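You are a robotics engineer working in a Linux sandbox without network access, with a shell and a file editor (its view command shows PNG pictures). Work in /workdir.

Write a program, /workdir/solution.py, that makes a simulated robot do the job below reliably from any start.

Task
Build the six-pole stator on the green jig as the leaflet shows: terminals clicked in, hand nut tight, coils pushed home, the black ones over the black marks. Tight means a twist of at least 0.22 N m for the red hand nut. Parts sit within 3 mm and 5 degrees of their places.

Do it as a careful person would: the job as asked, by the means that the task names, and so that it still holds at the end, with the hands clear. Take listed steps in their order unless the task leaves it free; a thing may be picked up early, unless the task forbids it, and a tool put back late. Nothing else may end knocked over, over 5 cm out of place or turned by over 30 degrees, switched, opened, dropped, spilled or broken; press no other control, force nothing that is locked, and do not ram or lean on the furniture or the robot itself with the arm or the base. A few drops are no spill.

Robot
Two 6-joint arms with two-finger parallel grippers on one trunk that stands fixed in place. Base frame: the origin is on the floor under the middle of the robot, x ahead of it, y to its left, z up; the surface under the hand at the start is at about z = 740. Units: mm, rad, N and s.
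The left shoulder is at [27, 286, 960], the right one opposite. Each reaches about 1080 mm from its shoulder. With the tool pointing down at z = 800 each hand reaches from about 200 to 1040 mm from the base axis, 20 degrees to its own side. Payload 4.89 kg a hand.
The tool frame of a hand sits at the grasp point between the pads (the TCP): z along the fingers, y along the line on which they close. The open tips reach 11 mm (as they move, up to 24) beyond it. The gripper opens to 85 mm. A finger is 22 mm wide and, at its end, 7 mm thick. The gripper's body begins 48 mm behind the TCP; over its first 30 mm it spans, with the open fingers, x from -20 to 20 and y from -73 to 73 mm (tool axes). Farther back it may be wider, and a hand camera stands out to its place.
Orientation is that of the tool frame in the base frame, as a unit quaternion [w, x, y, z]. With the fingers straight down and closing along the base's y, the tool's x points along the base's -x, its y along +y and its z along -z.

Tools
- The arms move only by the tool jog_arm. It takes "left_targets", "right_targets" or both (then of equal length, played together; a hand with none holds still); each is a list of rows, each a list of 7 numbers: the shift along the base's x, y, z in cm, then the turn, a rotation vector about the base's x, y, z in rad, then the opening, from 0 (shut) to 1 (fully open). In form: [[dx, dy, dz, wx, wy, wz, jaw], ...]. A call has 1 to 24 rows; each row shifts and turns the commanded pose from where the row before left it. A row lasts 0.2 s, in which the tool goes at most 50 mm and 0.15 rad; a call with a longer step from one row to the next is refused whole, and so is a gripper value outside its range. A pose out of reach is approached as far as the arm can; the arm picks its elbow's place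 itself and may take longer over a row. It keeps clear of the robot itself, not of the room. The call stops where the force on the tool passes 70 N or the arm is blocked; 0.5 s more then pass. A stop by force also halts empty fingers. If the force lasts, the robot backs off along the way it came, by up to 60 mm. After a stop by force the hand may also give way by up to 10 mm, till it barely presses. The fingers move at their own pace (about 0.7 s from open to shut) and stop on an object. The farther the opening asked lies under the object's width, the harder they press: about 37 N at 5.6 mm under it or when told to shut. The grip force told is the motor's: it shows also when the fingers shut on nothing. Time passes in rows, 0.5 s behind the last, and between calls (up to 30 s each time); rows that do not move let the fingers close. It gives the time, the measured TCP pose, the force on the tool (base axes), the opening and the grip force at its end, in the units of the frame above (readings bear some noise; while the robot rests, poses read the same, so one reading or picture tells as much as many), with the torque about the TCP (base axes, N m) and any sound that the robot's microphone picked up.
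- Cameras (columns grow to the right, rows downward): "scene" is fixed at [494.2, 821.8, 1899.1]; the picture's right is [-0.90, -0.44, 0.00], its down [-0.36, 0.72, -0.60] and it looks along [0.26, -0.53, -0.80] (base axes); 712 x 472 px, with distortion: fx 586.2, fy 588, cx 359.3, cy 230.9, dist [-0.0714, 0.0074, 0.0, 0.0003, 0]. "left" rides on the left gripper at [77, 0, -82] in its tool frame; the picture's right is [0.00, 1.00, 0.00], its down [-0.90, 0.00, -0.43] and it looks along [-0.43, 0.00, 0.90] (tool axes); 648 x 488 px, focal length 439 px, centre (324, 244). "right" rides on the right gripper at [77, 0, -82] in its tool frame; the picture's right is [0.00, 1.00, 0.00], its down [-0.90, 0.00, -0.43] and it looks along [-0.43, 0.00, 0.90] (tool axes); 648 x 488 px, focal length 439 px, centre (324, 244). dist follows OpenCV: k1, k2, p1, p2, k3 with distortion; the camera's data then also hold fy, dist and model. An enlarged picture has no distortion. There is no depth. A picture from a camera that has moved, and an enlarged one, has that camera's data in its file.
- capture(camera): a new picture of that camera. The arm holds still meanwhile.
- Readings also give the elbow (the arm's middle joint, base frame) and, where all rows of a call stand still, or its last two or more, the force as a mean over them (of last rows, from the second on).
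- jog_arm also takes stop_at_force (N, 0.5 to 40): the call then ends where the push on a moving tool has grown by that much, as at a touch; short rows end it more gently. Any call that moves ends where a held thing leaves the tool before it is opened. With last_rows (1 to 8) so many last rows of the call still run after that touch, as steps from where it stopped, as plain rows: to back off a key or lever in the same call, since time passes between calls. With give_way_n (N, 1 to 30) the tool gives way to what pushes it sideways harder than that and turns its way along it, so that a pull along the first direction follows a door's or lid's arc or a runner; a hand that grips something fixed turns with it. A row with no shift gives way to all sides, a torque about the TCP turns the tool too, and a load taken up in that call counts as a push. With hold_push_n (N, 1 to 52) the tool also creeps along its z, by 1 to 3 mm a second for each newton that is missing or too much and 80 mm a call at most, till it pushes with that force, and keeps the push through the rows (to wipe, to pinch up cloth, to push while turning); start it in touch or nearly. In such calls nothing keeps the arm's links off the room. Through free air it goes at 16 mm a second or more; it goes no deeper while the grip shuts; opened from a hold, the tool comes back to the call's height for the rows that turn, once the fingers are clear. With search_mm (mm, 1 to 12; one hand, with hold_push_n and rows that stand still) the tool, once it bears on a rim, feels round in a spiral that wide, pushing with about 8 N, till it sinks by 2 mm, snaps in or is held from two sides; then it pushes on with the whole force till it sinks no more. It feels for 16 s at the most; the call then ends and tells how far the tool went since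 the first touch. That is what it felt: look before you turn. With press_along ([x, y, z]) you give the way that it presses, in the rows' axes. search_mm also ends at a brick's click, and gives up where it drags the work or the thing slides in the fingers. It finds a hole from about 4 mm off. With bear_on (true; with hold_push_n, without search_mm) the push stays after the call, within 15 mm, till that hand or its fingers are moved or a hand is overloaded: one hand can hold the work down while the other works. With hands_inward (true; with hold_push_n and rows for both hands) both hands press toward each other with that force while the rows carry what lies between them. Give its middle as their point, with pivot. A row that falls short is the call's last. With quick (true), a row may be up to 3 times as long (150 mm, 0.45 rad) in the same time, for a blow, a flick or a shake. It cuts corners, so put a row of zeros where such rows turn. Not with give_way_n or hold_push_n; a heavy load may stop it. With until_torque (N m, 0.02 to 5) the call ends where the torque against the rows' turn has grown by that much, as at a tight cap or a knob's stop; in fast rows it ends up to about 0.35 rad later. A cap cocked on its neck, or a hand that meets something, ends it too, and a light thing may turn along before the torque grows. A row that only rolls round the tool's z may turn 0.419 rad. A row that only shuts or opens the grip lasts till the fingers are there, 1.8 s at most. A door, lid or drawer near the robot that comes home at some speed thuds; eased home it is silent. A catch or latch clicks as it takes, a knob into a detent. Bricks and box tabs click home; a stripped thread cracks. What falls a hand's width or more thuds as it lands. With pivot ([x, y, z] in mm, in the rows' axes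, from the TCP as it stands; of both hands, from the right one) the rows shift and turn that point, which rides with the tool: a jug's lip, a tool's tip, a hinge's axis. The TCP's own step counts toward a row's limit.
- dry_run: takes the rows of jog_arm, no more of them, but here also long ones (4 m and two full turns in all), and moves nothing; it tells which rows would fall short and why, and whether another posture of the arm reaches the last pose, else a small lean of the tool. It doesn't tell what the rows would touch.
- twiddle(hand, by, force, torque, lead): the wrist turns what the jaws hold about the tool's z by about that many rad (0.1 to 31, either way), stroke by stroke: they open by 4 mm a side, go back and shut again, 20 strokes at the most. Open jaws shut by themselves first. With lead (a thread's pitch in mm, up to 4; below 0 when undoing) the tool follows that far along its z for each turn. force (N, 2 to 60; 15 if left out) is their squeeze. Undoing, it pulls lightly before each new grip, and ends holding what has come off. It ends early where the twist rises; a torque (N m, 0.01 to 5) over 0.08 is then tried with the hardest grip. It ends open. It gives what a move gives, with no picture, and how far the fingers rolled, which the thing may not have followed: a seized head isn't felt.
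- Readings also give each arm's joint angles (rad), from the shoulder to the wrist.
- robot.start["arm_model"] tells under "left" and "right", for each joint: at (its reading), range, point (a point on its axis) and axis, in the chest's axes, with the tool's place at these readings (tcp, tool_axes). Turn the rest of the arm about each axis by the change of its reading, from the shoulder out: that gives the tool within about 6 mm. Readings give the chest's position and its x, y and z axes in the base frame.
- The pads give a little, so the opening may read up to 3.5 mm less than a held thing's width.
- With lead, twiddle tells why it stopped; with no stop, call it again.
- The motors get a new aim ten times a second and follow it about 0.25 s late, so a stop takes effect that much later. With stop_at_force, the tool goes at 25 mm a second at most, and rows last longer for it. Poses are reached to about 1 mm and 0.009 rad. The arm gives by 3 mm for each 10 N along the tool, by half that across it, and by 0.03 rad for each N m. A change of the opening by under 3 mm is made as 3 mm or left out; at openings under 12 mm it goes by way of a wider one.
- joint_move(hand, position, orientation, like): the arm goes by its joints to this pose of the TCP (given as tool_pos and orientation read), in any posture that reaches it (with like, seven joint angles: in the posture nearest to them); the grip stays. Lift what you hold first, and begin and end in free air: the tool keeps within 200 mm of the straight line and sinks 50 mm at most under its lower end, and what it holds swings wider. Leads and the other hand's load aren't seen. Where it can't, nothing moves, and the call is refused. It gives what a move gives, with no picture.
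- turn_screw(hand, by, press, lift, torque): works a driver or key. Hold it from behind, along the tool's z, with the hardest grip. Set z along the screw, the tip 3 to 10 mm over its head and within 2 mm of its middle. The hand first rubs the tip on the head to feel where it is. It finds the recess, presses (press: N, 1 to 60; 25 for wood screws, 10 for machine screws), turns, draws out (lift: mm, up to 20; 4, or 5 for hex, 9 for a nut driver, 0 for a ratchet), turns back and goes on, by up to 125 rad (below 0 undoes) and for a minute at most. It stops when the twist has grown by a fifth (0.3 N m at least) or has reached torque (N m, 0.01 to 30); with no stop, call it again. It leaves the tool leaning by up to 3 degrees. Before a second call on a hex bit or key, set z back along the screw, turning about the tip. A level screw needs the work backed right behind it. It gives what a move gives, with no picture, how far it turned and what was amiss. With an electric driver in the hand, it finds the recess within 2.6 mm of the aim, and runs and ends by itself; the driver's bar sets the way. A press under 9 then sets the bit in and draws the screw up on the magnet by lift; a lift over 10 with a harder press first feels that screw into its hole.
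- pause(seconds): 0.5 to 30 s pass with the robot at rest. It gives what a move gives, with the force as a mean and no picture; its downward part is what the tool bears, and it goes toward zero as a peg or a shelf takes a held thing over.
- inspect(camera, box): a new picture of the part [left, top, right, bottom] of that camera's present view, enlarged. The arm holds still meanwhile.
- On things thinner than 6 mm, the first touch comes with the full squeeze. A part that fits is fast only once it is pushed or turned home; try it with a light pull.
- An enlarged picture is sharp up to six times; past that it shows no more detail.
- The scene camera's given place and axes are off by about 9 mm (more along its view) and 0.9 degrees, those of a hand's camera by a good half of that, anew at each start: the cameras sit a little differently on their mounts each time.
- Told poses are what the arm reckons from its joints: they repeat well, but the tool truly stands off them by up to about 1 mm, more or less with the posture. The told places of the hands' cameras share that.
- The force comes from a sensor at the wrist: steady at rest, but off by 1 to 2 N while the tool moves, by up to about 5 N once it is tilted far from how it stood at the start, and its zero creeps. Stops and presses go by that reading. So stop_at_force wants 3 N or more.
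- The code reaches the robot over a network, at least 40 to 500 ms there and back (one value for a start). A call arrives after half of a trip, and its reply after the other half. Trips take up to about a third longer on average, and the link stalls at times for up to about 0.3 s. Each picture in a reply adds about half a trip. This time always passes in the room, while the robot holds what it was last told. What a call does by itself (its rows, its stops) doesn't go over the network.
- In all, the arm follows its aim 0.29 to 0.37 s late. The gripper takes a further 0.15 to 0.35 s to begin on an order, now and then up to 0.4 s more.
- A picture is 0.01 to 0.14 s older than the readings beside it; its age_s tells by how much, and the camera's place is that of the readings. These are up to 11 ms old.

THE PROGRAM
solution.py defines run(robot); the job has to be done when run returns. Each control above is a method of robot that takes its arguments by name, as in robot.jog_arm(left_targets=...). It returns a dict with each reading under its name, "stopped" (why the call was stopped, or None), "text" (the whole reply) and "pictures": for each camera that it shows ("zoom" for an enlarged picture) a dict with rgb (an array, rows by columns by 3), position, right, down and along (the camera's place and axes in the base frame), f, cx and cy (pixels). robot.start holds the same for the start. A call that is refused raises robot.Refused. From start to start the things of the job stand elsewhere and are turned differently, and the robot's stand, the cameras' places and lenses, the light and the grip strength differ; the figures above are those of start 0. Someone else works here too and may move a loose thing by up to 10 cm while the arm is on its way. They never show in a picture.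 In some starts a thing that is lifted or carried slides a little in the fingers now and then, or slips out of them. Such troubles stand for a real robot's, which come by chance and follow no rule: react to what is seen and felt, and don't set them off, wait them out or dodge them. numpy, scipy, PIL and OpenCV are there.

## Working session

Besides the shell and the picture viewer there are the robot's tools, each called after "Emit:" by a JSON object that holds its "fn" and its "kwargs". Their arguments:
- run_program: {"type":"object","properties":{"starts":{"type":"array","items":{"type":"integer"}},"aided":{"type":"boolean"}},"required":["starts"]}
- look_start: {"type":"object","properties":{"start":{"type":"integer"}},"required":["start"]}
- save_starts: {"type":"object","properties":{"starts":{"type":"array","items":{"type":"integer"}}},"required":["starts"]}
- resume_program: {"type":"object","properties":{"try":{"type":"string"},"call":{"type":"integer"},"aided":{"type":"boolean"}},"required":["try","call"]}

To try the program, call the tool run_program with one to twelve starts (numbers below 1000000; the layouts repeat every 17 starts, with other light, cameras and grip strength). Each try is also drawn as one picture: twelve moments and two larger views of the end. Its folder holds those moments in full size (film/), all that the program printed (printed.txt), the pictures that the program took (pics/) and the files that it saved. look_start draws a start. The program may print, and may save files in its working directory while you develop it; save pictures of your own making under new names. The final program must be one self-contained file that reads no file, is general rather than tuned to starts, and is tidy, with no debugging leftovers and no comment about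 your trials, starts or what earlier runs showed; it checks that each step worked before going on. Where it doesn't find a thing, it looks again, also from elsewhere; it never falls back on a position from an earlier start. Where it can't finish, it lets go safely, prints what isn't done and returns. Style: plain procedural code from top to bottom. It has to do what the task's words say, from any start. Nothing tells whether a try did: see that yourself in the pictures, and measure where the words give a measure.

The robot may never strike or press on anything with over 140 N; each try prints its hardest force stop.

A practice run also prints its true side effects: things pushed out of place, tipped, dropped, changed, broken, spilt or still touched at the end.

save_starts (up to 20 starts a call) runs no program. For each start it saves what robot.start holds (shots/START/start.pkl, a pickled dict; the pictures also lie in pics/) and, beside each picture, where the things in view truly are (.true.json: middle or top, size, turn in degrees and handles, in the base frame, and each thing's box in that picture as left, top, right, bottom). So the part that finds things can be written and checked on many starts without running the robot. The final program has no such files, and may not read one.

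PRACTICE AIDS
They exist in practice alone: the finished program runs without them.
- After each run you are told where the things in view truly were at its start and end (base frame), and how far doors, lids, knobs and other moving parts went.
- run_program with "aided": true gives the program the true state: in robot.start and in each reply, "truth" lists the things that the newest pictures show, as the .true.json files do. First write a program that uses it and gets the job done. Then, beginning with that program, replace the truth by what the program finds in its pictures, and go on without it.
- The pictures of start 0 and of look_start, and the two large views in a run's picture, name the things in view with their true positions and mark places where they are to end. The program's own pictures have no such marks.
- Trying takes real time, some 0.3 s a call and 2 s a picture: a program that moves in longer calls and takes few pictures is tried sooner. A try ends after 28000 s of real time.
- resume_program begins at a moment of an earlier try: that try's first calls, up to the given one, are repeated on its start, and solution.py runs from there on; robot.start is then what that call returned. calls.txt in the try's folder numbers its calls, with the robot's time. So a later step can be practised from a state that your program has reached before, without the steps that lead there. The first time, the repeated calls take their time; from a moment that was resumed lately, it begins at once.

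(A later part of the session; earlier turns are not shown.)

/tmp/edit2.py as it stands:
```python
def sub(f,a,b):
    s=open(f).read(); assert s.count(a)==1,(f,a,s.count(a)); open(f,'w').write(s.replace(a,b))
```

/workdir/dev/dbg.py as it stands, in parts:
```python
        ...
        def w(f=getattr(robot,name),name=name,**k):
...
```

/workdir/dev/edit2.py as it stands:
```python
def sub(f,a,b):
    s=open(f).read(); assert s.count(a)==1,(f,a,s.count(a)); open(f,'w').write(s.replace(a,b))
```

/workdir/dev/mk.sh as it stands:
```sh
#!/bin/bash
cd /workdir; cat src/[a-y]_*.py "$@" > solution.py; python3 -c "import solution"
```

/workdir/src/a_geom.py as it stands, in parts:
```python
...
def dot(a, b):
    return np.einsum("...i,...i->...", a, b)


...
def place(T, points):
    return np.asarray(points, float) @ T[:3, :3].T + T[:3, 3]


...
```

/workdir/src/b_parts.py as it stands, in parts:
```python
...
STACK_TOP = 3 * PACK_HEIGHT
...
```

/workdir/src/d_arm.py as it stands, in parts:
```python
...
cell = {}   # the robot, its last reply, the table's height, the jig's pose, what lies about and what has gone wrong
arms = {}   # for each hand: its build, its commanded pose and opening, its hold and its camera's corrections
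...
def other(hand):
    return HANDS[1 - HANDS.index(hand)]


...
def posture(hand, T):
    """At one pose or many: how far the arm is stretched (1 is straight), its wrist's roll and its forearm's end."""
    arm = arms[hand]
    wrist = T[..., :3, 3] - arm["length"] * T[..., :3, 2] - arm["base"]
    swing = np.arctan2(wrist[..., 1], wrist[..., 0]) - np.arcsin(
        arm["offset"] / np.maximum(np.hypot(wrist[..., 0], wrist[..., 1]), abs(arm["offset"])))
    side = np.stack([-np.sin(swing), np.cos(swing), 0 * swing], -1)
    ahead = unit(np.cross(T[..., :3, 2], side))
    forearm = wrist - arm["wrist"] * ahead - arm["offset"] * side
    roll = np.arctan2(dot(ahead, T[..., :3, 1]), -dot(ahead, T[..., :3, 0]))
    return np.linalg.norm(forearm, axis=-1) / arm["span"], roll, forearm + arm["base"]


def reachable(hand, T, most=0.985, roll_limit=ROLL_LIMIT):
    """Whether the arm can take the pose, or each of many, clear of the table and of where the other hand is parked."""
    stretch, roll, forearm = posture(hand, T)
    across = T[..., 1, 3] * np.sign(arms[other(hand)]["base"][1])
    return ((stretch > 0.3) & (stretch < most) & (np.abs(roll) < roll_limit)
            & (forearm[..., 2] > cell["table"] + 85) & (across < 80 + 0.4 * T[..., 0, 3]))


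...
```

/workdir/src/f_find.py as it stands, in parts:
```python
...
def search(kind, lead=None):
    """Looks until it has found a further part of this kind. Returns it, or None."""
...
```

```bash
cd /workdir && cat src/b_parts.py; cat dev/t_pl.py; ls runs/031_start22/pl
```

```text
# ----------------------------------------------------------------------------
# The parts, the jig and the gripper. In the jig's frame the origin lies on the
# seat of the first pack, the black marks along x and the key along -y.
# ----------------------------------------------------------------------------

PACK_HEIGHT, PLATE_HEIGHT, COLLAR_HEIGHT, NUT_HEIGHT = 4.6, 6.0, 20.0, 21.0
STACK_TOP = 3 * PACK_HEIGHT
PLATE_TOP = STACK_TOP + PLATE_HEIGHT
COLLAR_TOP = PLATE_TOP + COLLAR_HEIGHT
JIG_HEIGHT, JIG_BASE, MANDREL_TOP, STUD_TOP = 40.0, -28.0, 19.7, 53.6
PEDESTAL_HEIGHT = 14.0
RIVET_HOLES = [21.2 * heading(a * DEG) for a in (90, 210, 330)]
TERMINAL_HOLES = [21.3 * heading(a * DEG) for a in (30, 150, 270)]


def keyed_bore():
    a = np.linspace(-80 * DEG, 260 * DEG, 46)
    return np.vstack([13.9 * np.c_[np.cos(a), np.sin(a)], [[-2.45, -16.7], [2.45, -16.7]]])


def rounded(half_width, half_height, radius):
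    return np.array([[sx * (half_width - radius) + radius * math.cos(a),
                      sy * (half_height - radius) + radius * math.sin(a)]
                     for k, (sx, sy) in enumerate([(1, 1), (-1, 1), (-1, -1), (1, -1)])
                     for a in (np.linspace(0, 90, 5) + 90 * k) * DEG])


def sixfold(sector):
    return np.vstack([turned(sector, k * 60 * DEG) for k in range(6)])


def pack_shape():
    pole = [[28, -6], [50.5, -6], [53, -4.5], [53, 4.5], [50.5, 6], [28, 6], [28, 16.17]]
    return prism(sixfold(pole), 0, PACK_HEIGHT, [keyed_bore()] + [circle(3.0, at) for at in RIVET_HOLES])


def plate_shape():
    holes = [keyed_bore()] + [circle(5.2, at) for at in RIVET_HOLES] + [circle(2.0, at) for at in TERMINAL_HOLES]
    return prism(circle(27.5), 0, PLATE_HEIGHT, holes, 0.7)


def nut_shape(radius=18.5, flute_at=21.4, flute=6.4):
    lobe = 30 * DEG - math.acos((radius ** 2 + flute_at ** 2 - flute ** 2) / (2 * radius * flute_at))
    half = math.acos((flute ** 2 + flute_at ** 2 - radius ** 2) / (2 * flute * flute_at))
    sector = [radius * heading(a) for a in np.linspace(-lobe, lobe, 5)]
    sector += [flute_at * heading(30 * DEG) - flute * heading(30 * DEG + a) for a in np.linspace(half, -half, 9)[1:-1]]
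    return joined(prism(sixfold(np.array(sector)[:, :2]), 7, NUT_HEIGHT, [circle(4.35)], 0.7),
                  prism(circle(10.0), 0, 7, [circle(3.6)], 0.7))


def coil_shape():
    """The window runs along x; the flanges' long sides stand along z."""
    flange, winding, window = rounded(13.45, 14.5, 2.0), rounded(12.4, 13.6, 4.7), [rectangle(-7.35, 7.35, -8.45, 8.45)]
    core = dict(edges=skin([(winding, -8.4), (winding, 8.4)], (1, -1), 0.7), slabs=[slab(winding, -8.4, 8.4)])
    return moved(joined(prism(flange, -10, -8.4, window, 0.7), prism(flange, 8.4, 10, window, 0.7), core),
                 pose(R=np.array([Y, Z, X]).T))


def jig_shape():
    marks = [marking(side * outline, JIG_BASE + 0.3) for side in (1, -1)
             for outline in (rectangle(43.77, 71.58, -12.12, 12.12), rectangle(46.7, 68.66, -8.4, 8.4))]
    holes = [marking(circle(3.2, at), 0) for at in RIVET_HOLES]
    base = bulk(rectangle(-75, 75, -75, 75), -JIG_HEIGHT, JIG_BASE)
    return joined(base, *marks, *holes, lathe([(26.87, JIG_BASE + 0.3), (26.87, 0)]),
                  lathe([(13.6, 0), (13.6, 16.95), (11.2, MANDREL_TOP)]), prism(rectangle(-2, 2, -16.2, -13), 0, 15.4),
                  lathe([(3.95, MANDREL_TOP), (3.95, 51.6), (3.0, STUD_TOP)]))


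def leaflet_shape():
    """The origin lies on the table under the middle of the leaflet's foot; it leans toward x."""
    prints = [rectangle(86.5, 155.5, 10, 78.5), np.array([[-15.5, 11], [8.5, 65], [-59.5, 84], [-87.5, 29.5]])]
    sheet = joined(*[marking(outline, 0, 3.0) for outline in prints + [rectangle(-210, 210, 0, 297)]])
    sheet["slabs"] = [slab(rectangle(-210, 210, 0, 297), -150, -0.5)]
    return moved(sheet, pose((0, 0, 5), turn(-90 * DEG * Z) @ turn(60 * DEG * X)))


def rack_shape():
    screws = [bulk(circle(5, (x, y)), 5, 7.5) for x in (-20, 20) for y in (-41, 41)]
    return joined(prism(rectangle(-28, 28, -49, 49), 0, 5), prism(rectangle(-11, 11, -49, 49), 5, 12.5), *screws,
                  *[marking(circle(2.6, (0, y)), 12.5) for y in (-36, 0, 36)])


JIG, LEAFLET, RACK = jig_shape(), leaflet_shape(), rack_shape()
PEDESTAL = lathe([(22, 0), (22, PEDESTAL_HEIGHT), (12, PEDESTAL_HEIGHT), (12, 19), (5, 19), (5, 22)])
WALL = bulk(rectangle(0, 100, -700, 700), 0, 800)
MARKS = [slab(side * rectangle(44, 71, -12, 12), JIG_BASE, JIG_BASE + 0.2) for side in (1, -1)]
KEYWAY = marking(keyed_bore()[[-3, -2, -1, 0]], 0, 0.3)
SHAPES = {
    "pack": pack_shape(),
    "rivet": lathe([(1.35, 0), (2.5, 3), (2.5, 20), (4.7, 20), (4.7, 23.4), (4.1, 24)], 0.4),
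    "plate": plate_shape(),
    "terminal": lathe([(0.8, 0), (1.76, 1.8), (1.76, 5), (4.4, 5), (4.4, 14),
                       (3, 14), (3, 17), (4.4, 17), (4.4, 19)], 0.4),
    "collar": prism(circle(16.0), 0, COLLAR_HEIGHT, [circle(4.75)], 0.7),
    "nut": nut_shape(),
    "black coil": coil_shape(),
    "copper coil": coil_shape(),
}

# How each part can lie: its direction that points up, and the turn after which it looks the same.
COIL_RESTS = [(Z, 180), (Y, 180), (X, 180)]
RESTS = {
    "pack": [(Z, 60)],
    "rivet": [(Z, 0), (unit([1, 0, 0.15]), 360), (-Z, 0)],
    "plate": [(Z, 120)],
    "terminal": [(X, 360), (-Z, 0)],
    "collar": [(Z, 0), (X, 180)],
    "nut": [(Z, 60), (-Z, 60), (Y, 360)],
    "black coil": COIL_RESTS,
    "copper coil": COIL_RESTS,
}
POINTS = {kind: shape["edges"][:, :3].copy() for kind, shape in SHAPES.items()}
MIDDLES = {kind: (points.min(0) + points.max(0)) / 2 for kind, points in POINTS.items()}
SIZES = {kind: np.linalg.norm(points - MIDDLES[kind], axis=1).max() for kind, points in POINTS.items()}
SPACINGS = {kind: (len(body_points(shape["slabs"], 1.0)) / 600) ** (1 / 3) for kind, shape in SHAPES.items()}
BODIES = {kind: body_points(shape["slabs"], SPACINGS[kind]) for kind, shape in SHAPES.items()}


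def resting(kind, up, yaw=0.0, at=(0, 0, 0)):
    """The pose of a part that lies with this side up, its middle over a point of a level surface."""
    T = spin(yaw) @ pose(R=turn_between(up, Z))
    return shifted(T, at - np.r_[place(T, MIDDLES[kind])[:2], (POINTS[kind] @ T[2, :3]).min()])


def block(x0, x1, y0, y1, z0, z1, spacing):
    """A box as a slab and as points on its faces."""
    axes = [np.linspace(a, b, math.ceil((b - a) / spacing) + 1) for a, b in ((x0, x1), (y0, y1), (z0, z1))]
    points = np.stack(np.meshgrid(*axes), -1).reshape(-1, 3)
    on_face = np.any(np.isclose(points, (x0, y0, z0)) | np.isclose(points, (x1, y1, z1)), axis=1)
    return slab(rectangle(x0, x1, y0, y1), z0, z1), points[on_face]


FINGER = [block(-11, 11, 0, 7, -37.5, 0, 2.8), block(-7.5, 7.5, 7, 14, -42, -5, 3.5),
          block(-14, 14, 0, 27, -58, -38, 5), block(-20, 20, 0, 45, -90, -58, 7)]
HAND = [block(-20, 20, -60, 60, -78, -48, 7), block(-45, 45, -45, 45, -240, -78, 12),
        block(45, 98, -18, 18, -115, -68, 7)]


def tip_reach(opening):
    """How far the fingertips lie beyond the TCP at this opening."""
    return math.sqrt(57.15 ** 2 - (opening / 2 - 5.9) ** 2) - 32.9


def finger_frames(opening):
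    return [spin(a) @ pose((0, opening / 2, tip_reach(opening))) for a in (0, math.pi)]


def finger_slabs(T, opening):
    slabs = [piece for piece, _ in FINGER]
    return [piece for frame in finger_frames(opening) for piece in moved_slabs(slabs, T @ frame)]


@functools.lru_cache(maxsize=256)
def gripper_points(opening):
    """Points on the fingers, the hand and its camera, in the tool's frame."""
    return np.vstack([place(frame, points) for frame in finger_frames(opening) for _, points in FINGER]
                     + [points for _, points in HAND])
__name__='x'; exec(open('/workdir/dev/t_samples.py').read())
for f in sys.argv[1:]:
    st=loadstate(f); part=st['part']; cell['failed']=st['failed']; step=[x for x in steps()[len(cell['built']):] if x['kind']==part['kind']][0]
    t=time.time(); use,how=plan(part,step); print(f,use,describe(use,how),f'{time.time()-t:.0f}s')
0249.pkl
0432.pkl
```

```bash
cd /workdir && grep -n "^ *29[1-4]" runs/031_start22/calls.txt | cut -c1-400; cat dev/dbg.py | head -80; python3 - <<'E'
import pickle,numpy as np
np.set_printoptions(precision=2,suppress=True)
s=pickle.load(open('/workdir/shots/0/start.pkl','rb'))
m=s['arm_model']['left']
for k in m: print(k,np.array(m[k]))
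E
```

```text
291:291 725.9 s inspect
292:292 730.6 s jog_arm
293:293 732.5 s jog_arm
294:294 734.8 s jog_arm


# ---- development logging (not part of the final program) ----
import pickle as _pk, time as _tm, sys as _sys, os as _os
from PIL import Image as _Im
np.set_printoptions(precision=2,suppress=True,linewidth=200)
_D=dict(depth=0,n=0,calls=0,log=None,last=None)
def _p(*a):
    if _D['log'] is None: _D['log']=open('trace.txt','w')
    print(' '*_D['depth']+' '.join(str(x) for x in a),file=_D['log'],flush=True)
def _ps(T):
    J=cell['jig'] if cell.get('jig') is not None else np.eye(4)
    return f"{T[:3,3].round(2)} r{(turn_of(T[:3,:3])/DEG).round(1)}"
def _s(x):
    if isinstance(x,np.ndarray) and x.shape==(4,4): return _ps(x)
    if isinstance(x,np.ndarray) and x.size>6: return 'arr'
    if isinstance(x,dict) and 'grip' in x:
        T=x['T']@x['grip']['G']; G=x['grip']['G']
        return f"<{x.get('hand')} w{x['grip']['width']} o{x.get('opening')} c{x.get('cost',0):.1f} tilt{math.degrees(math.acos(min(1,-T[2,2]))):.0f} tool{T[:3,3].round()} G{G[:3,3].round(1)}>"
    if isinstance(x,dict) and 'seat' in x: return f"<step {x['kind']} {x['seat'][:3,3].round()}>"
    if isinstance(x,dict) and 'kind' in x: return f"<{x['kind']} {middle_of(x).round(1)} up{x['T'][2,:3].round(2)} s{x.get('share',0):.2f} rise{x.get('rise',0):.2f}>"
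    if isinstance(x,dict) and 'rgb' in x: return f"view{x.get('id')}"
    if isinstance(x,(tuple,list)): return '('+', '.join(_s(y) for y in x[:4])+')'
    if isinstance(x,dict): return '{}'
    if isinstance(x,float): return f'{x:.2f}'
    return str(x)
def _trace(name,args=True):
    f=globals().get(name)
    if f is None: return
    def g(*a,**k):
        _p(f"> {name}",*([_s(x) for x in a] if args else []),f"t={cell['reply'].get('time_s')} call={_D['calls']}"); _D['depth']+=1; t=_tm.process_time()
        try: r=f(*a,**k)
        finally: _D['depth']-=1
        _p(f"< {name}",_s(r),f"cpu{_tm.process_time()-t:.0f}"); return r
    globals()[name]=g
for _n in _os.environ.get('TR','locate_jig survey examine pick_up true_grip set_down hand_over line_up slide_in seated_gap screw_on twist press_home finish search do_step stray_on_work nudge undo_step square_stack').split(): _trace(_n)
for _n in 'best_move best_handover best_shift best_nudge'.split(): _trace(_n,False)
_look=look
def look(*a,**k):
    v=_look(*a,**k); v['id']=_D['n']; _D['n']+=1; v['call']=_D['calls']; return v
_fit=fit
def fit(views,shape,start,spread,*a,**k):
    T,share=_fit(views,shape,start,spread,*a,**k)
    who=_sys._getframe(1).f_code.co_qualname.split('.')[0]
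    if who in('triangulated','pick_up','held_pose','hand_over','seat_in','seated_gap','keyed') or who.startswith('see_'):
        name=[n for n,s in SHAPES.items() if s is shape]; name=name[0] if name else 'jig' if shape is JIG else 'shape'
        if who!='keyed' and not(who=='triangulated' and len(views)==1):
            _p(f"fit[{who}] {name} v{views[-1].get('id')} share {share:.2f} moved {(T-start)[:3,3].round(2)} {(turn_of(T[:3,:3]@start[:3,:3].T)/DEG).round(1)}")
        cover=k.get('cover',a[1] if len(a)>1 else ())
        for v in views:
            best=v.setdefault('marks',{})
            if share>best.get(name,(-1,))[0]:
                best[name]=(share,project(v,place(T,visible_edges(v,shape,T,cover)[0]))[0])
                im=np.ascontiguousarray(v['rgb']).copy()
                for i,(sh,px) in enumerate(best.values()):
                    for u,w in px: cv2.circle(im,(int(u*16),int(w*16)),10,[(255,0,255),(0,255,255),(0,255,0)][i%3],-1,cv2.LINE_AA,4)
                cv2.putText(im,f"v{v.get('id')} {who} "+' '.join(f'{n} {b[0]:.2f}' for n,b in best.items()),(4,16),0,.55,(255,255,0),2)
                _os.makedirs('ov',exist_ok=True); _Im.fromarray(im).save(f"ov/{v.get('id'):03d}.jpg",quality=85)
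    return T,share
_run=run
def run(robot):
    for name in('jog_arm','twiddle','capture','inspect','pause','joint_move'):
        def w(f=getattr(robot,name),name=name,**k):
            try: r=f(**k)
            except robot.Refused as e: _p('! refused',name,str(e)[:200]); raise
            _D['calls']+=1
            if name in('capture','inspect'): return r
            h='left' if 'left_targets' in k or k.get('hand')=='left' else 'right'
            extra=[l for l in r['text'].split('\n') if not l.startswith(('time_s','left_','right_','chest','left joints','right joints'))]
            opts={a:b for a,b in k.items() if 'targets' not in a}
            if opts or extra or r['stopped'] or (name=='jog_arm' and len(k[h+'_targets'])==1):
                _p(f"#{_D['calls']} {name} {h} {opts} pos{r[h+'_tool_pos']} F{r[h+'_contact_force']} M{r[h+'_wrist_torque']} open {r[h+'_opening']} g{r[h+'_gripper_force']} stop={r['stopped']}",' | '.join(extra))
            return r
        setattr(robot,name,w)
    _do=globals()['do_step']
    def do_step(step):
        _os.makedirs('st',exist_ok=True)
        strip=lambda L:[{k:v for k,v in p.items() if k!='seen'} for p in L]
        _pk.dump(dict(arms=arms,table=cell['table'],jig=cell['jig'],parts=strip(cell['parts']),built=strip(cell['built']),fix=_D.get('fix'),calls=_D['calls']),open(f"st/{len(cell['built']):02d}.pkl",'wb'))
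        if not cell['built']:
at [0.24 0.08 0.   1.62 1.7  1.57 0.24]
range [[-2.97  2.97]
 [-1.66  1.95]
 [ 0.    0.  ]
 [ 0.03  2.86]
 [-1.15  4.76]
 [-2.97  2.97]
 [-3.05  3.05]]
point [[ 60.  420.    0. ]
 [ 27.4 285.9   0. ]
 [ 27.4 285.9   0. ]
 [ 90.  405.5 423.8]
 [467.9 313.8 374.5]
 [437.9 190.3 374.5]
 [535.1 166.7 274.5]]
axis [[ 0.    0.   -1.  ]
 [ 0.24  0.97  0.  ]
 [ 0.    0.    0.  ]
 [ 0.24  0.97  0.  ]
 [-0.24 -0.97  0.  ]
 [ 0.97 -0.24  0.  ]
 [-0.    0.    1.  ]]
slides [False False False False False False False]
tcp [535.2 166.7 132.5]
tool_axes [[-1.  0. -0.]
 [ 0.  1. -0.]
 [ 0. -0. -1.]]
```

```bash
cd /workdir && cat > dev/pickstat.py <<'E'
import re,glob,collections,sys
S=collections.defaultdict(list)
for f in sorted(glob.glob('/workdir/runs/*/trace.txt')):
    n=int(f.split('/')[-2][:3])
    if n<int(sys.argv[1]): continue
    cur=None
    for l in open(f):
        m=re.search(r'> pick_up <(\w+( coil)?) .*up\[(.*?)\].*<(left|right) w([\d.]+) .*tilt(\d+) .*G\[(.*?)\]',l)
        if m: cur=(m[1],m[5],int(m[6]),m[7],f.split('/')[-2])
        m=re.search(r'< pick_up (\w+)',l)
        if m and cur:
            S[(cur[0],cur[1],cur[2]//10*10)].append((m[1],cur)); cur=None
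for k in sorted(S):
    v=S[k]; print(k,sum(r=='True' for r,_ in v),'/',len(v), [(c[4],c[2],c[3]) for r,c in v if r!='True' and k[2]>=20][:6])
E
python3 dev/pickstat.py 15; cat src/h_handle.py | sed -n 1,125p
```

```text
('black coil', '20.0', 10) 1 / 1 []
('black coil', '20.0', 30) 6 / 6 []
('black coil', '20.0', 40) 1 / 1 []
('black coil', '26.9', 0) 79 / 81 []
('black coil', '26.9', 10) 10 / 10 []
('black coil', '26.9', 30) 5 / 5 []
('black coil', '26.9', 40) 1 / 1 []
('collar', '32.0', 0) 38 / 40 []
('collar', '32.0', 10) 1 / 1 []
('copper coil', '20.0', 10) 1 / 1 []
('copper coil', '20.0', 30) 1 / 1 []
('copper coil', '20.0', 40) 4 / 4 []
('copper coil', '26.9', 0) 144 / 144 []
('copper coil', '26.9', 10) 9 / 9 []
('copper coil', '26.9', 30) 3 / 3 []
('copper coil', '26.9', 40) 4 / 4 []
('nut', '35.4', 0) 51 / 53 []
('nut', '35.4', 10) 7 / 8 []
('nut', '35.4', 30) 3 / 3 []
('nut', '35.4', 40) 1 / 1 []
('pack', '12.0', 10) 1 / 1 []
('pack', '64.6', 0) 130 / 137 []
('pack', '64.6', 10) 14 / 16 []
('pack', '64.6', 20) 2 / 2 []
('pack', '64.6', 30) 1 / 1 []
('plate', '55.0', 0) 53 / 53 []
('plate', '55.0', 10) 2 / 2 []
('plate', '55.0', 50) 1 / 1 []
('rivet', '5.0', 0) 19 / 19 []
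('rivet', '5.0', 50) 1 / 2 [('023_start1', 57, '23.4  0.   6. ')]
('rivet', '9.4', 0) 118 / 119 []
('rivet', '9.4', 10) 7 / 7 []
('rivet', '9.4', 30) 3 / 3 []
('rivet', '9.4', 50) 2 / 2 []
('terminal', '19.0', 0) 5 / 5 []
('terminal', '19.0', 10) 2 / 2 []
('terminal', '19.0', 20) 7 / 7 []
('terminal', '19.0', 30) 1 / 1 []
('terminal', '19.0', 50) 2 / 2 []
('terminal', '19.0', 60) 1 / 1 []
('terminal', '8.8', 0) 171 / 183 []
('terminal', '8.8', 10) 6 / 6 []
('terminal', '8.8', 20) 1 / 1 []
('terminal', '8.8', 30) 0 / 2 [('016_start6', 36, '24.5  0.   7.3'), ('023_start16', 30, ' 0.   0.  35.2')]
('terminal', '8.8', 40) 5 / 7 [('031_start22', 47, '-25.3   0.   17.5'), ('031_start22', 47, '-25.3   0.   17.5')]
('terminal', '8.8', 50) 2 / 3 [('017_start14', 58, '18.7  0.  -7.7')]
('terminal', '8.8', 60) 0 / 1 [('017_start14', 65, ' 16.7   0.  -10.3')]


# ----------------------------------------------------------------------------
# Picking up, handing over and setting down. A hold names a hand, a kind of part
# and its pose T, the grip, and the opening and the way back that this needs.
# ----------------------------------------------------------------------------

def holding(hold):
    width = hold["grip"]["width"]
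    return arms[hold["hand"]]["hold"] is not None and width - 5.5 < opening_of(hold["hand"]) < width + 3


def grasp(hold):
    arms[hold["hand"]]["hold"] = hold
    set_opening(hold["hand"], hold["grip"]["width"] - 10)
    return holding(hold)


def release(hand, opening):
    arms[hand]["hold"] = None
    set_opening(hand, opening)


def feel_to(hand, waypoints, force=5.0, step=1.5):
    """Moves slowly until it feels this force. Returns how far it stays short of the last waypoint."""
    way = unit((waypoints[-1] - (waypoints[-2] if len(waypoints) > 1 else arms[hand]["aim"]))[:3, 3])
    jog(hand, waypoints, step=step, stop_at_force=force)
    return (waypoints[-1] - tool_pose(hand))[:3, 3] @ way


def last_look(hand, kind, T):
    """The part's pose as the hand sees it from close by, unless the work hides it; None if it has gone."""
    view = look(hand, place(T, MIDDLES[kind]), SIZES[kind] + 6)
    sync(hand)
    if in_sight(dict(kind=kind, T=T), eye_of(view)) < 0.5:
        return T
    T, share = best_of(fit([view], SHAPES[kind], T, (2, 2, 0.3, 0.003, 0.003, 0.05), reach, cover_slabs())
                       for reach in ((0.9, 0.6, 0.4, 0.3), (2.0, 1.2, 0.7, 0.4, 0.3)))
    return T if share > 0.5 else None


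def let_go(hold):
    release(hold["hand"], hold["opening"])
    move_by(hold["hand"], hold["back"])
    sync(hold["hand"])


def lift(hold):
    """Grips what lies between the fingers and lifts it. Lets go of it, where it was, if that fails."""
    hand, start = hold["hand"], arms[hold["hand"]]["aim"]
    if grasp(hold) and feel_to(hand, [shifted(start, hold["back"])], 15.0, 5.0) < 5 and holding(hold):
        return True
    if arms[hand]["hold"] and gap(start, arms[hand]["aim"])[0] > 1:
        feel_to(hand, [start], step=2.0)
    let_go(hold)
    return False


def pick_up(part, hold):
    """Comes down on the part, grips and lifts it. Returns whether the hand holds it."""
    hand, G, back = hold["hand"], hold["grip"]["G"], hold["back"]
    T = shifted(hold["T"], 0.5 * part["rise"] * Z)
    forget(part)
    cell["lead"] = middle_of(part)
    cell["failed"].append(T @ G)
    T = last_look(hand, part["kind"], T) if travel(hand, shifted(T @ G, back), hold["opening"]) else None
    if T is None:
        return False
    short = feel_to(hand, [shifted(T @ G, 0.75 * back), T @ G], step=2.0)
    if short > 2.5:
        let_go(hold)
        return False
    if cell["reply"]["stopped"]:
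        move_by(hand, 0.8 * unit(back))
    if not lift(hold):
        return False
    cell.update(lead=None, failed=cell["failed"][:-1])
    return True


def nudge(part, push):
    """Pushes a part, which can't be gripped where it lies, with the fingertips."""
    hand, T, back = push["hand"], push["T"], push["back"]
    forget(part)
    cell["lead"] = middle_of(part) + push["push"]
    cell["failed"].append(T)
    if travel(hand, shifted(T, back), push["opening"]):
        if feel_to(hand, [T], 4.0, 2.0) < 4:
            feel_to(hand, [shifted(arms[hand]["aim"], push["push"] + 0.5 * Z)], 10.0, 2.0)
        feel_to(hand, [shifted(arms[hand]["aim"], back)], 15.0, 5.0)


def held_pose(view, kind, G):
    """Where the view shows the part in the fingers, and how well; it may have slid or swung between the pads.

    One view tells little of the depth, so a pose counts less the farther it lies across the pads from the expected one.
    """
    def fitted(start, reach):
        spread = (2.0, 0.4, 1.5, 0.02, 0.08, 0.03)
        P, share = fit([view], SHAPES[kind], start, spread, reach, work_slabs(), view["tool"][:3, :3])
        return P, share - 0.012 * max(0.0, abs((inverse(view["tool"]) @ P @ inverse(T) @ pads)[0, 3]) - 2)

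    T, fine = view["tool"] @ inverse(G), (0.9, 0.6, 0.4, 0.3)
    pads = view["tool"] @ pose((0, 0, tip_reach(opening_of(view["hand"])) - 3))
    best = best_of(fitted(T, reach) for reach in (fine, (2.0, 1.2, *fine[1:])))
    for enough, span, slides, swings in ((0.88, 3, range(-6, 4), [0]), (0.85, 12, range(0, 16), [0]),
                                         (0.8, 12, range(0, 14, 2), range(-50, 51, 4))):
        if best[1] < enough:
            guesses = [pads @ pose((0, 0, z), turn(a * DEG * Y)) @ inverse(pads) @ T for a in swings for z in slides]
            results = seek(view, SHAPES[kind], guesses, span, min(0.45, SIZES[kind] / 25), work_slabs(), pads[:3, 2])
            rival = best_of(fitted(P, fine) for _, P in results[:6])
            best = rival if rival[1] > best[1] + 0.06 else best
    return best


def true_grip(hold):
    """Looks at the part in the fingers. Returns the grip as it is, or None if the part doesn't show there."""
    hand, kind, G = hold["hand"], hold["kind"], hold["grip"]["G"]
    view = look(hand, place(tool_pose(hand) @ inverse(G), MIDDLES[kind]), SIZES[kind] + 8)
    T, share = held_pose(view, kind, G)
    return inverse(T) @ view["tool"] if share > 0.5 else None


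def set_down(hold):
    """Carries the part to the hold's pose on the table and lets it go, unless it is lost on the way."""
```

```bash
cd /workdir && grep -n "posture(" src/*.py | cut -c1-140 && python3 - <<'E'
exec(open('/workdir/dev/edit2.py').read())
sub('src/d_arm.py','''its wrist's roll and its forearm's end."""''','''its wrist's roll, and points on its links."""''')
sub('src/d_arm.py','''    forearm = wrist - arm["wrist"] * ahead - arm["offset"] * side
    roll = np.arctan2(dot(ahead, T[..., :3, 1]), -dot(ahead, T[..., :3, 0]))
    return np.linalg.norm(forearm, axis=-1) / arm["span"], roll, forearm + arm["base"]
''','''    corner = wrist - arm["wrist"] * ahead
    forearm = corner - arm["offset"] * side
    roll = np.arctan2(dot(ahead, T[..., :3, 1]), -dot(ahead, T[..., :3, 0]))
    links = np.array([share * forearm for share in np.linspace(0.65, 1, 6)] + [(forearm + corner) / 2, corner])
    return np.linalg.norm(forearm, axis=-1) / arm["span"], roll, links + arm["base"]
''')
sub('src/d_arm.py','''    """Whether the arm can take the pose, or each of many, clear of the table and of where the other hand is parked."""
    stretch, roll, forearm = posture(hand, T)
    across = T[..., 1, 3] * np.sign(arms[other(hand)]["base"][1])
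    return ((stretch > 0.3) & (stretch < most) & (np.abs(roll) < roll_limit)
            & (forearm[..., 2] > cell["table"] + 85) & (across < 80 + 0.4 * T[..., 0, 3]))
''','''    """Whether the arm can take the pose, or each of many, clear of the table, the work and the parked other hand."""
    stretch, roll, links = posture(hand, T)
    clear = links[..., 2] > cell["table"] + 100
    if cell["jig"] is not None:
        clear &= np.linalg.norm(links - place(cell["jig"], STACK_TOP * Z), axis=-1) > 120
    across = T[..., 1, 3] * np.sign(arms[other(hand)]["base"][1])
    return ((stretch > 0.3) & (stretch < most) & (np.abs(roll) < roll_limit)
            & clear.all(0) & (across < 80 + 0.4 * T[..., 0, 3]))
''')
E
awk 'length>120' src/*.py; cat dev/t_moved.py; cat dev/t_samples.py | head -40
```

```text
src/d_arm.py:49:def posture(hand, T):
src/d_arm.py:64:    stretch, roll, forearm = posture(hand, T)
src/d_arm.py:72:    rolls = [posture(hand, T)[1] for T in (A, B)]
src/d_arm.py:83:    return next((P for P in (shifted(T, by * inward) for by in range(0, 400, 2)) if posture(hand, P)[0] < 0.995), T)
src/g_plan.py:158:    stretch, roll, _ = posture(hand, tools)
src/g_plan.py:255:    stretch = min(posture(hand, pose(points.mean(0) + 20 * Z, DOWN))[0] for hand in HANDS)
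src/i_build.py:179:        return room - 0.3 * abs(posture(*option)[1]) + (option[0] == "left")
import sys; A=sys.argv[1:]; __name__='x'
exec(open('/workdir/dev/t_samples.py').read())
import os
os.makedirs('/workdir/dev/hard',exist_ok=True)
best_nudge=lambda part:None
for run in A:
    st=loadstate(run+'/st/00.pkl'); name=run.split('/')[-1]; rng=np.random.default_rng(abs(hash(name))%1000 if 0 else int(name.split('start')[1]))
    if not any(n=='WALL' for n,_ in st['fix']): st['fix'].append(('WALL',pose(np.r_[cell['jig'][:2,3]+(425,0),cell['table']]))); add_fixture(WALL,st['fix'][-1][1])
    parts=[p for p in cell['parts'] if p['share']>0.6]; S=steps(); n=0; hard=0
    for part0 in parts:
        kind=part0['kind']
        if kind in('pack','plate'): continue
        k=[i for i,s in enumerate(S) if s['kind']==kind][0]
        cell['built']=[dict(kind=s['kind'],T=cell['jig']@s['seat'],step=s) for s in S[:k]]
        gone={s['kind'] for s in S[:k]}
        for rep in range(8):
            mid=middle_of(part0); d=rng.uniform(30,100)*heading(rng.uniform(0,6.3))
            T=pose(mid+d)@spin(rng.uniform(-0.6,0.6))@pose(-mid)@part0['T']
            T=shifted(T,(cell['table']-place(T,POINTS[kind])[:,2].min())*Z)
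            part=dict(kind=kind,T=T,rise=0,share=1)
            cell['parts']=[p for p in parts if p is not part0 and p['kind'] not in gone]+[part]
            fixed,loose,_=surroundings(part)
            gapf=clearance(fixed+loose,place(T,POINTS[kind]))
            if gapf<5: continue
            n+=1
            if gapf>19.9 and max(reachable(h,pose(middle_of(part)+20*Z,DOWN),0.97) for h in HANDS): continue
            use,how=plan(part,S[k])
            if use is None:
                hard+=1; f=f'/workdir/dev/hard/{name}_{n}.pkl'
                pickle.dump(dict(part=part,jig=cell['jig'],table=cell['table'],built=cell['built'],parts=cell['parts'][:-1],fix=st['fix'],arms=arms,failed=[]),open(f,'wb'))
                near=min(st['fix'],key=lambda x:clearance(moved_slabs(globals()[x[0]]['slabs'],x[1]),place(T,POINTS[kind]),60))[0]
                print(' ',f.split('/')[-1],kind,middle_of(part).round(),f'gap {gapf:.0f} {near} stretch',round(min(posture(h,pose(middle_of(part)+20*Z,DOWN))[0] for h in HANDS),3),flush=True)
    print(name,n,hard,flush=True)
exec(open('/workdir/dev/lg.py').read())
np.set_printoptions(precision=1,suppress=True,linewidth=170)
def describe(use,how):
    if use in('build','shift'):
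        h=how[0]; T=h['T']@h['grip']['G']
        return f"{h['hand']} w{h['grip']['width']} o{h['opening']} tilt{math.degrees(math.acos(min(1,-T[2,2]))):.0f} cost{h['cost']:.1f} back{h.get('back')}"
    if use=='nudge': return f"{how['hand']} o{how['opening']} tilt{math.degrees(math.acos(min(1,-how['T'][2,2]))):.0f} push {how['push']} cost{how['cost']:.1f} met{how.get('met',0):.2f}"
    return ''
if __name__=='__main__':
  for f in sorted(glob.glob('/workdir/dev/poses/*.pkl')):
    s,n=f[:-4].split('_')[-2:]
    if len(sys.argv)>1 and f'{s}:{n}' not in sys.argv[1:]: continue
    st=loadstate(f'/workdir/runs/014_start{s}/stray/d{n}.pkl'); kind=st['kind']; T=pickle.load(open(f,'rb'))
    T,rise=settled(kind,T); part=dict(kind=kind,T=T,rise=rise,share=1); rel=place(inverse(cell['jig']),middle_of(part))
    if math.hypot(*rel[:2])>125: continue
    step=[x for x in steps()[len(cell['built']):] if x['kind']==kind][0]
    t=time.time(); use,how=plan(part,step)
    print(f"{s}:{n} {kind} r{math.hypot(*rel[:2]):.0f} a{math.degrees(math.atan2(rel[1],rel[0]))%60:.0f} z{rel[2]:.0f} up{T[2,:3]} ->",use,describe(use,how),f'{time.time()-t:.0f}s',flush=True)
```

```bash
cd /workdir && dev/mk.sh dev/dbg.py && ls runs | tail -14 && (timeout 550 python3 dev/t_moved.py runs/028_start17 runs/028_start18 runs/028_start19 runs/028_start20 > /tmp/a.txt 2>&1 & timeout 550 python3 dev/t_moved.py runs/028_start22 runs/028_start23 runs/028_start24 runs/028_start25 > /tmp/b.txt 2>&1; wait; cat /tmp/a.txt /tmp/b.txt)
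```

```text
026_start15
027_start16
028_start17
028_start18
028_start19
028_start20
028_start21
028_start22
028_start23
028_start24
028_start25
029_start22
030_start25
031_start22
  028_start17_43.pkl black coil [1121. -166.  754.] gap 20 JIG stretch 1.205
  028_start17_46.pkl black coil [1105. -107.  754.] gap 20 JIG stretch 1.205
  028_start17_47.pkl black coil [1112. -175.  754.] gap 20 JIG stretch 1.192
  028_start17_49.pkl black coil [1118. -134.  754.] gap 20 JIG stretch 1.212
  028_start17_50.pkl black coil [1093.  -83.  754.] gap 20 LEAFLET stretch 1.2
028_start17 87 5
028_start18 80 0
028_start19 86 0
028_start20 97 0
028_start22 84 0
  028_start23_43.pkl nut [1136. -359.  751.] gap 20 WALL stretch 1.188
028_start23 85 1
028_start24 89 0
028_start25 72 0
```

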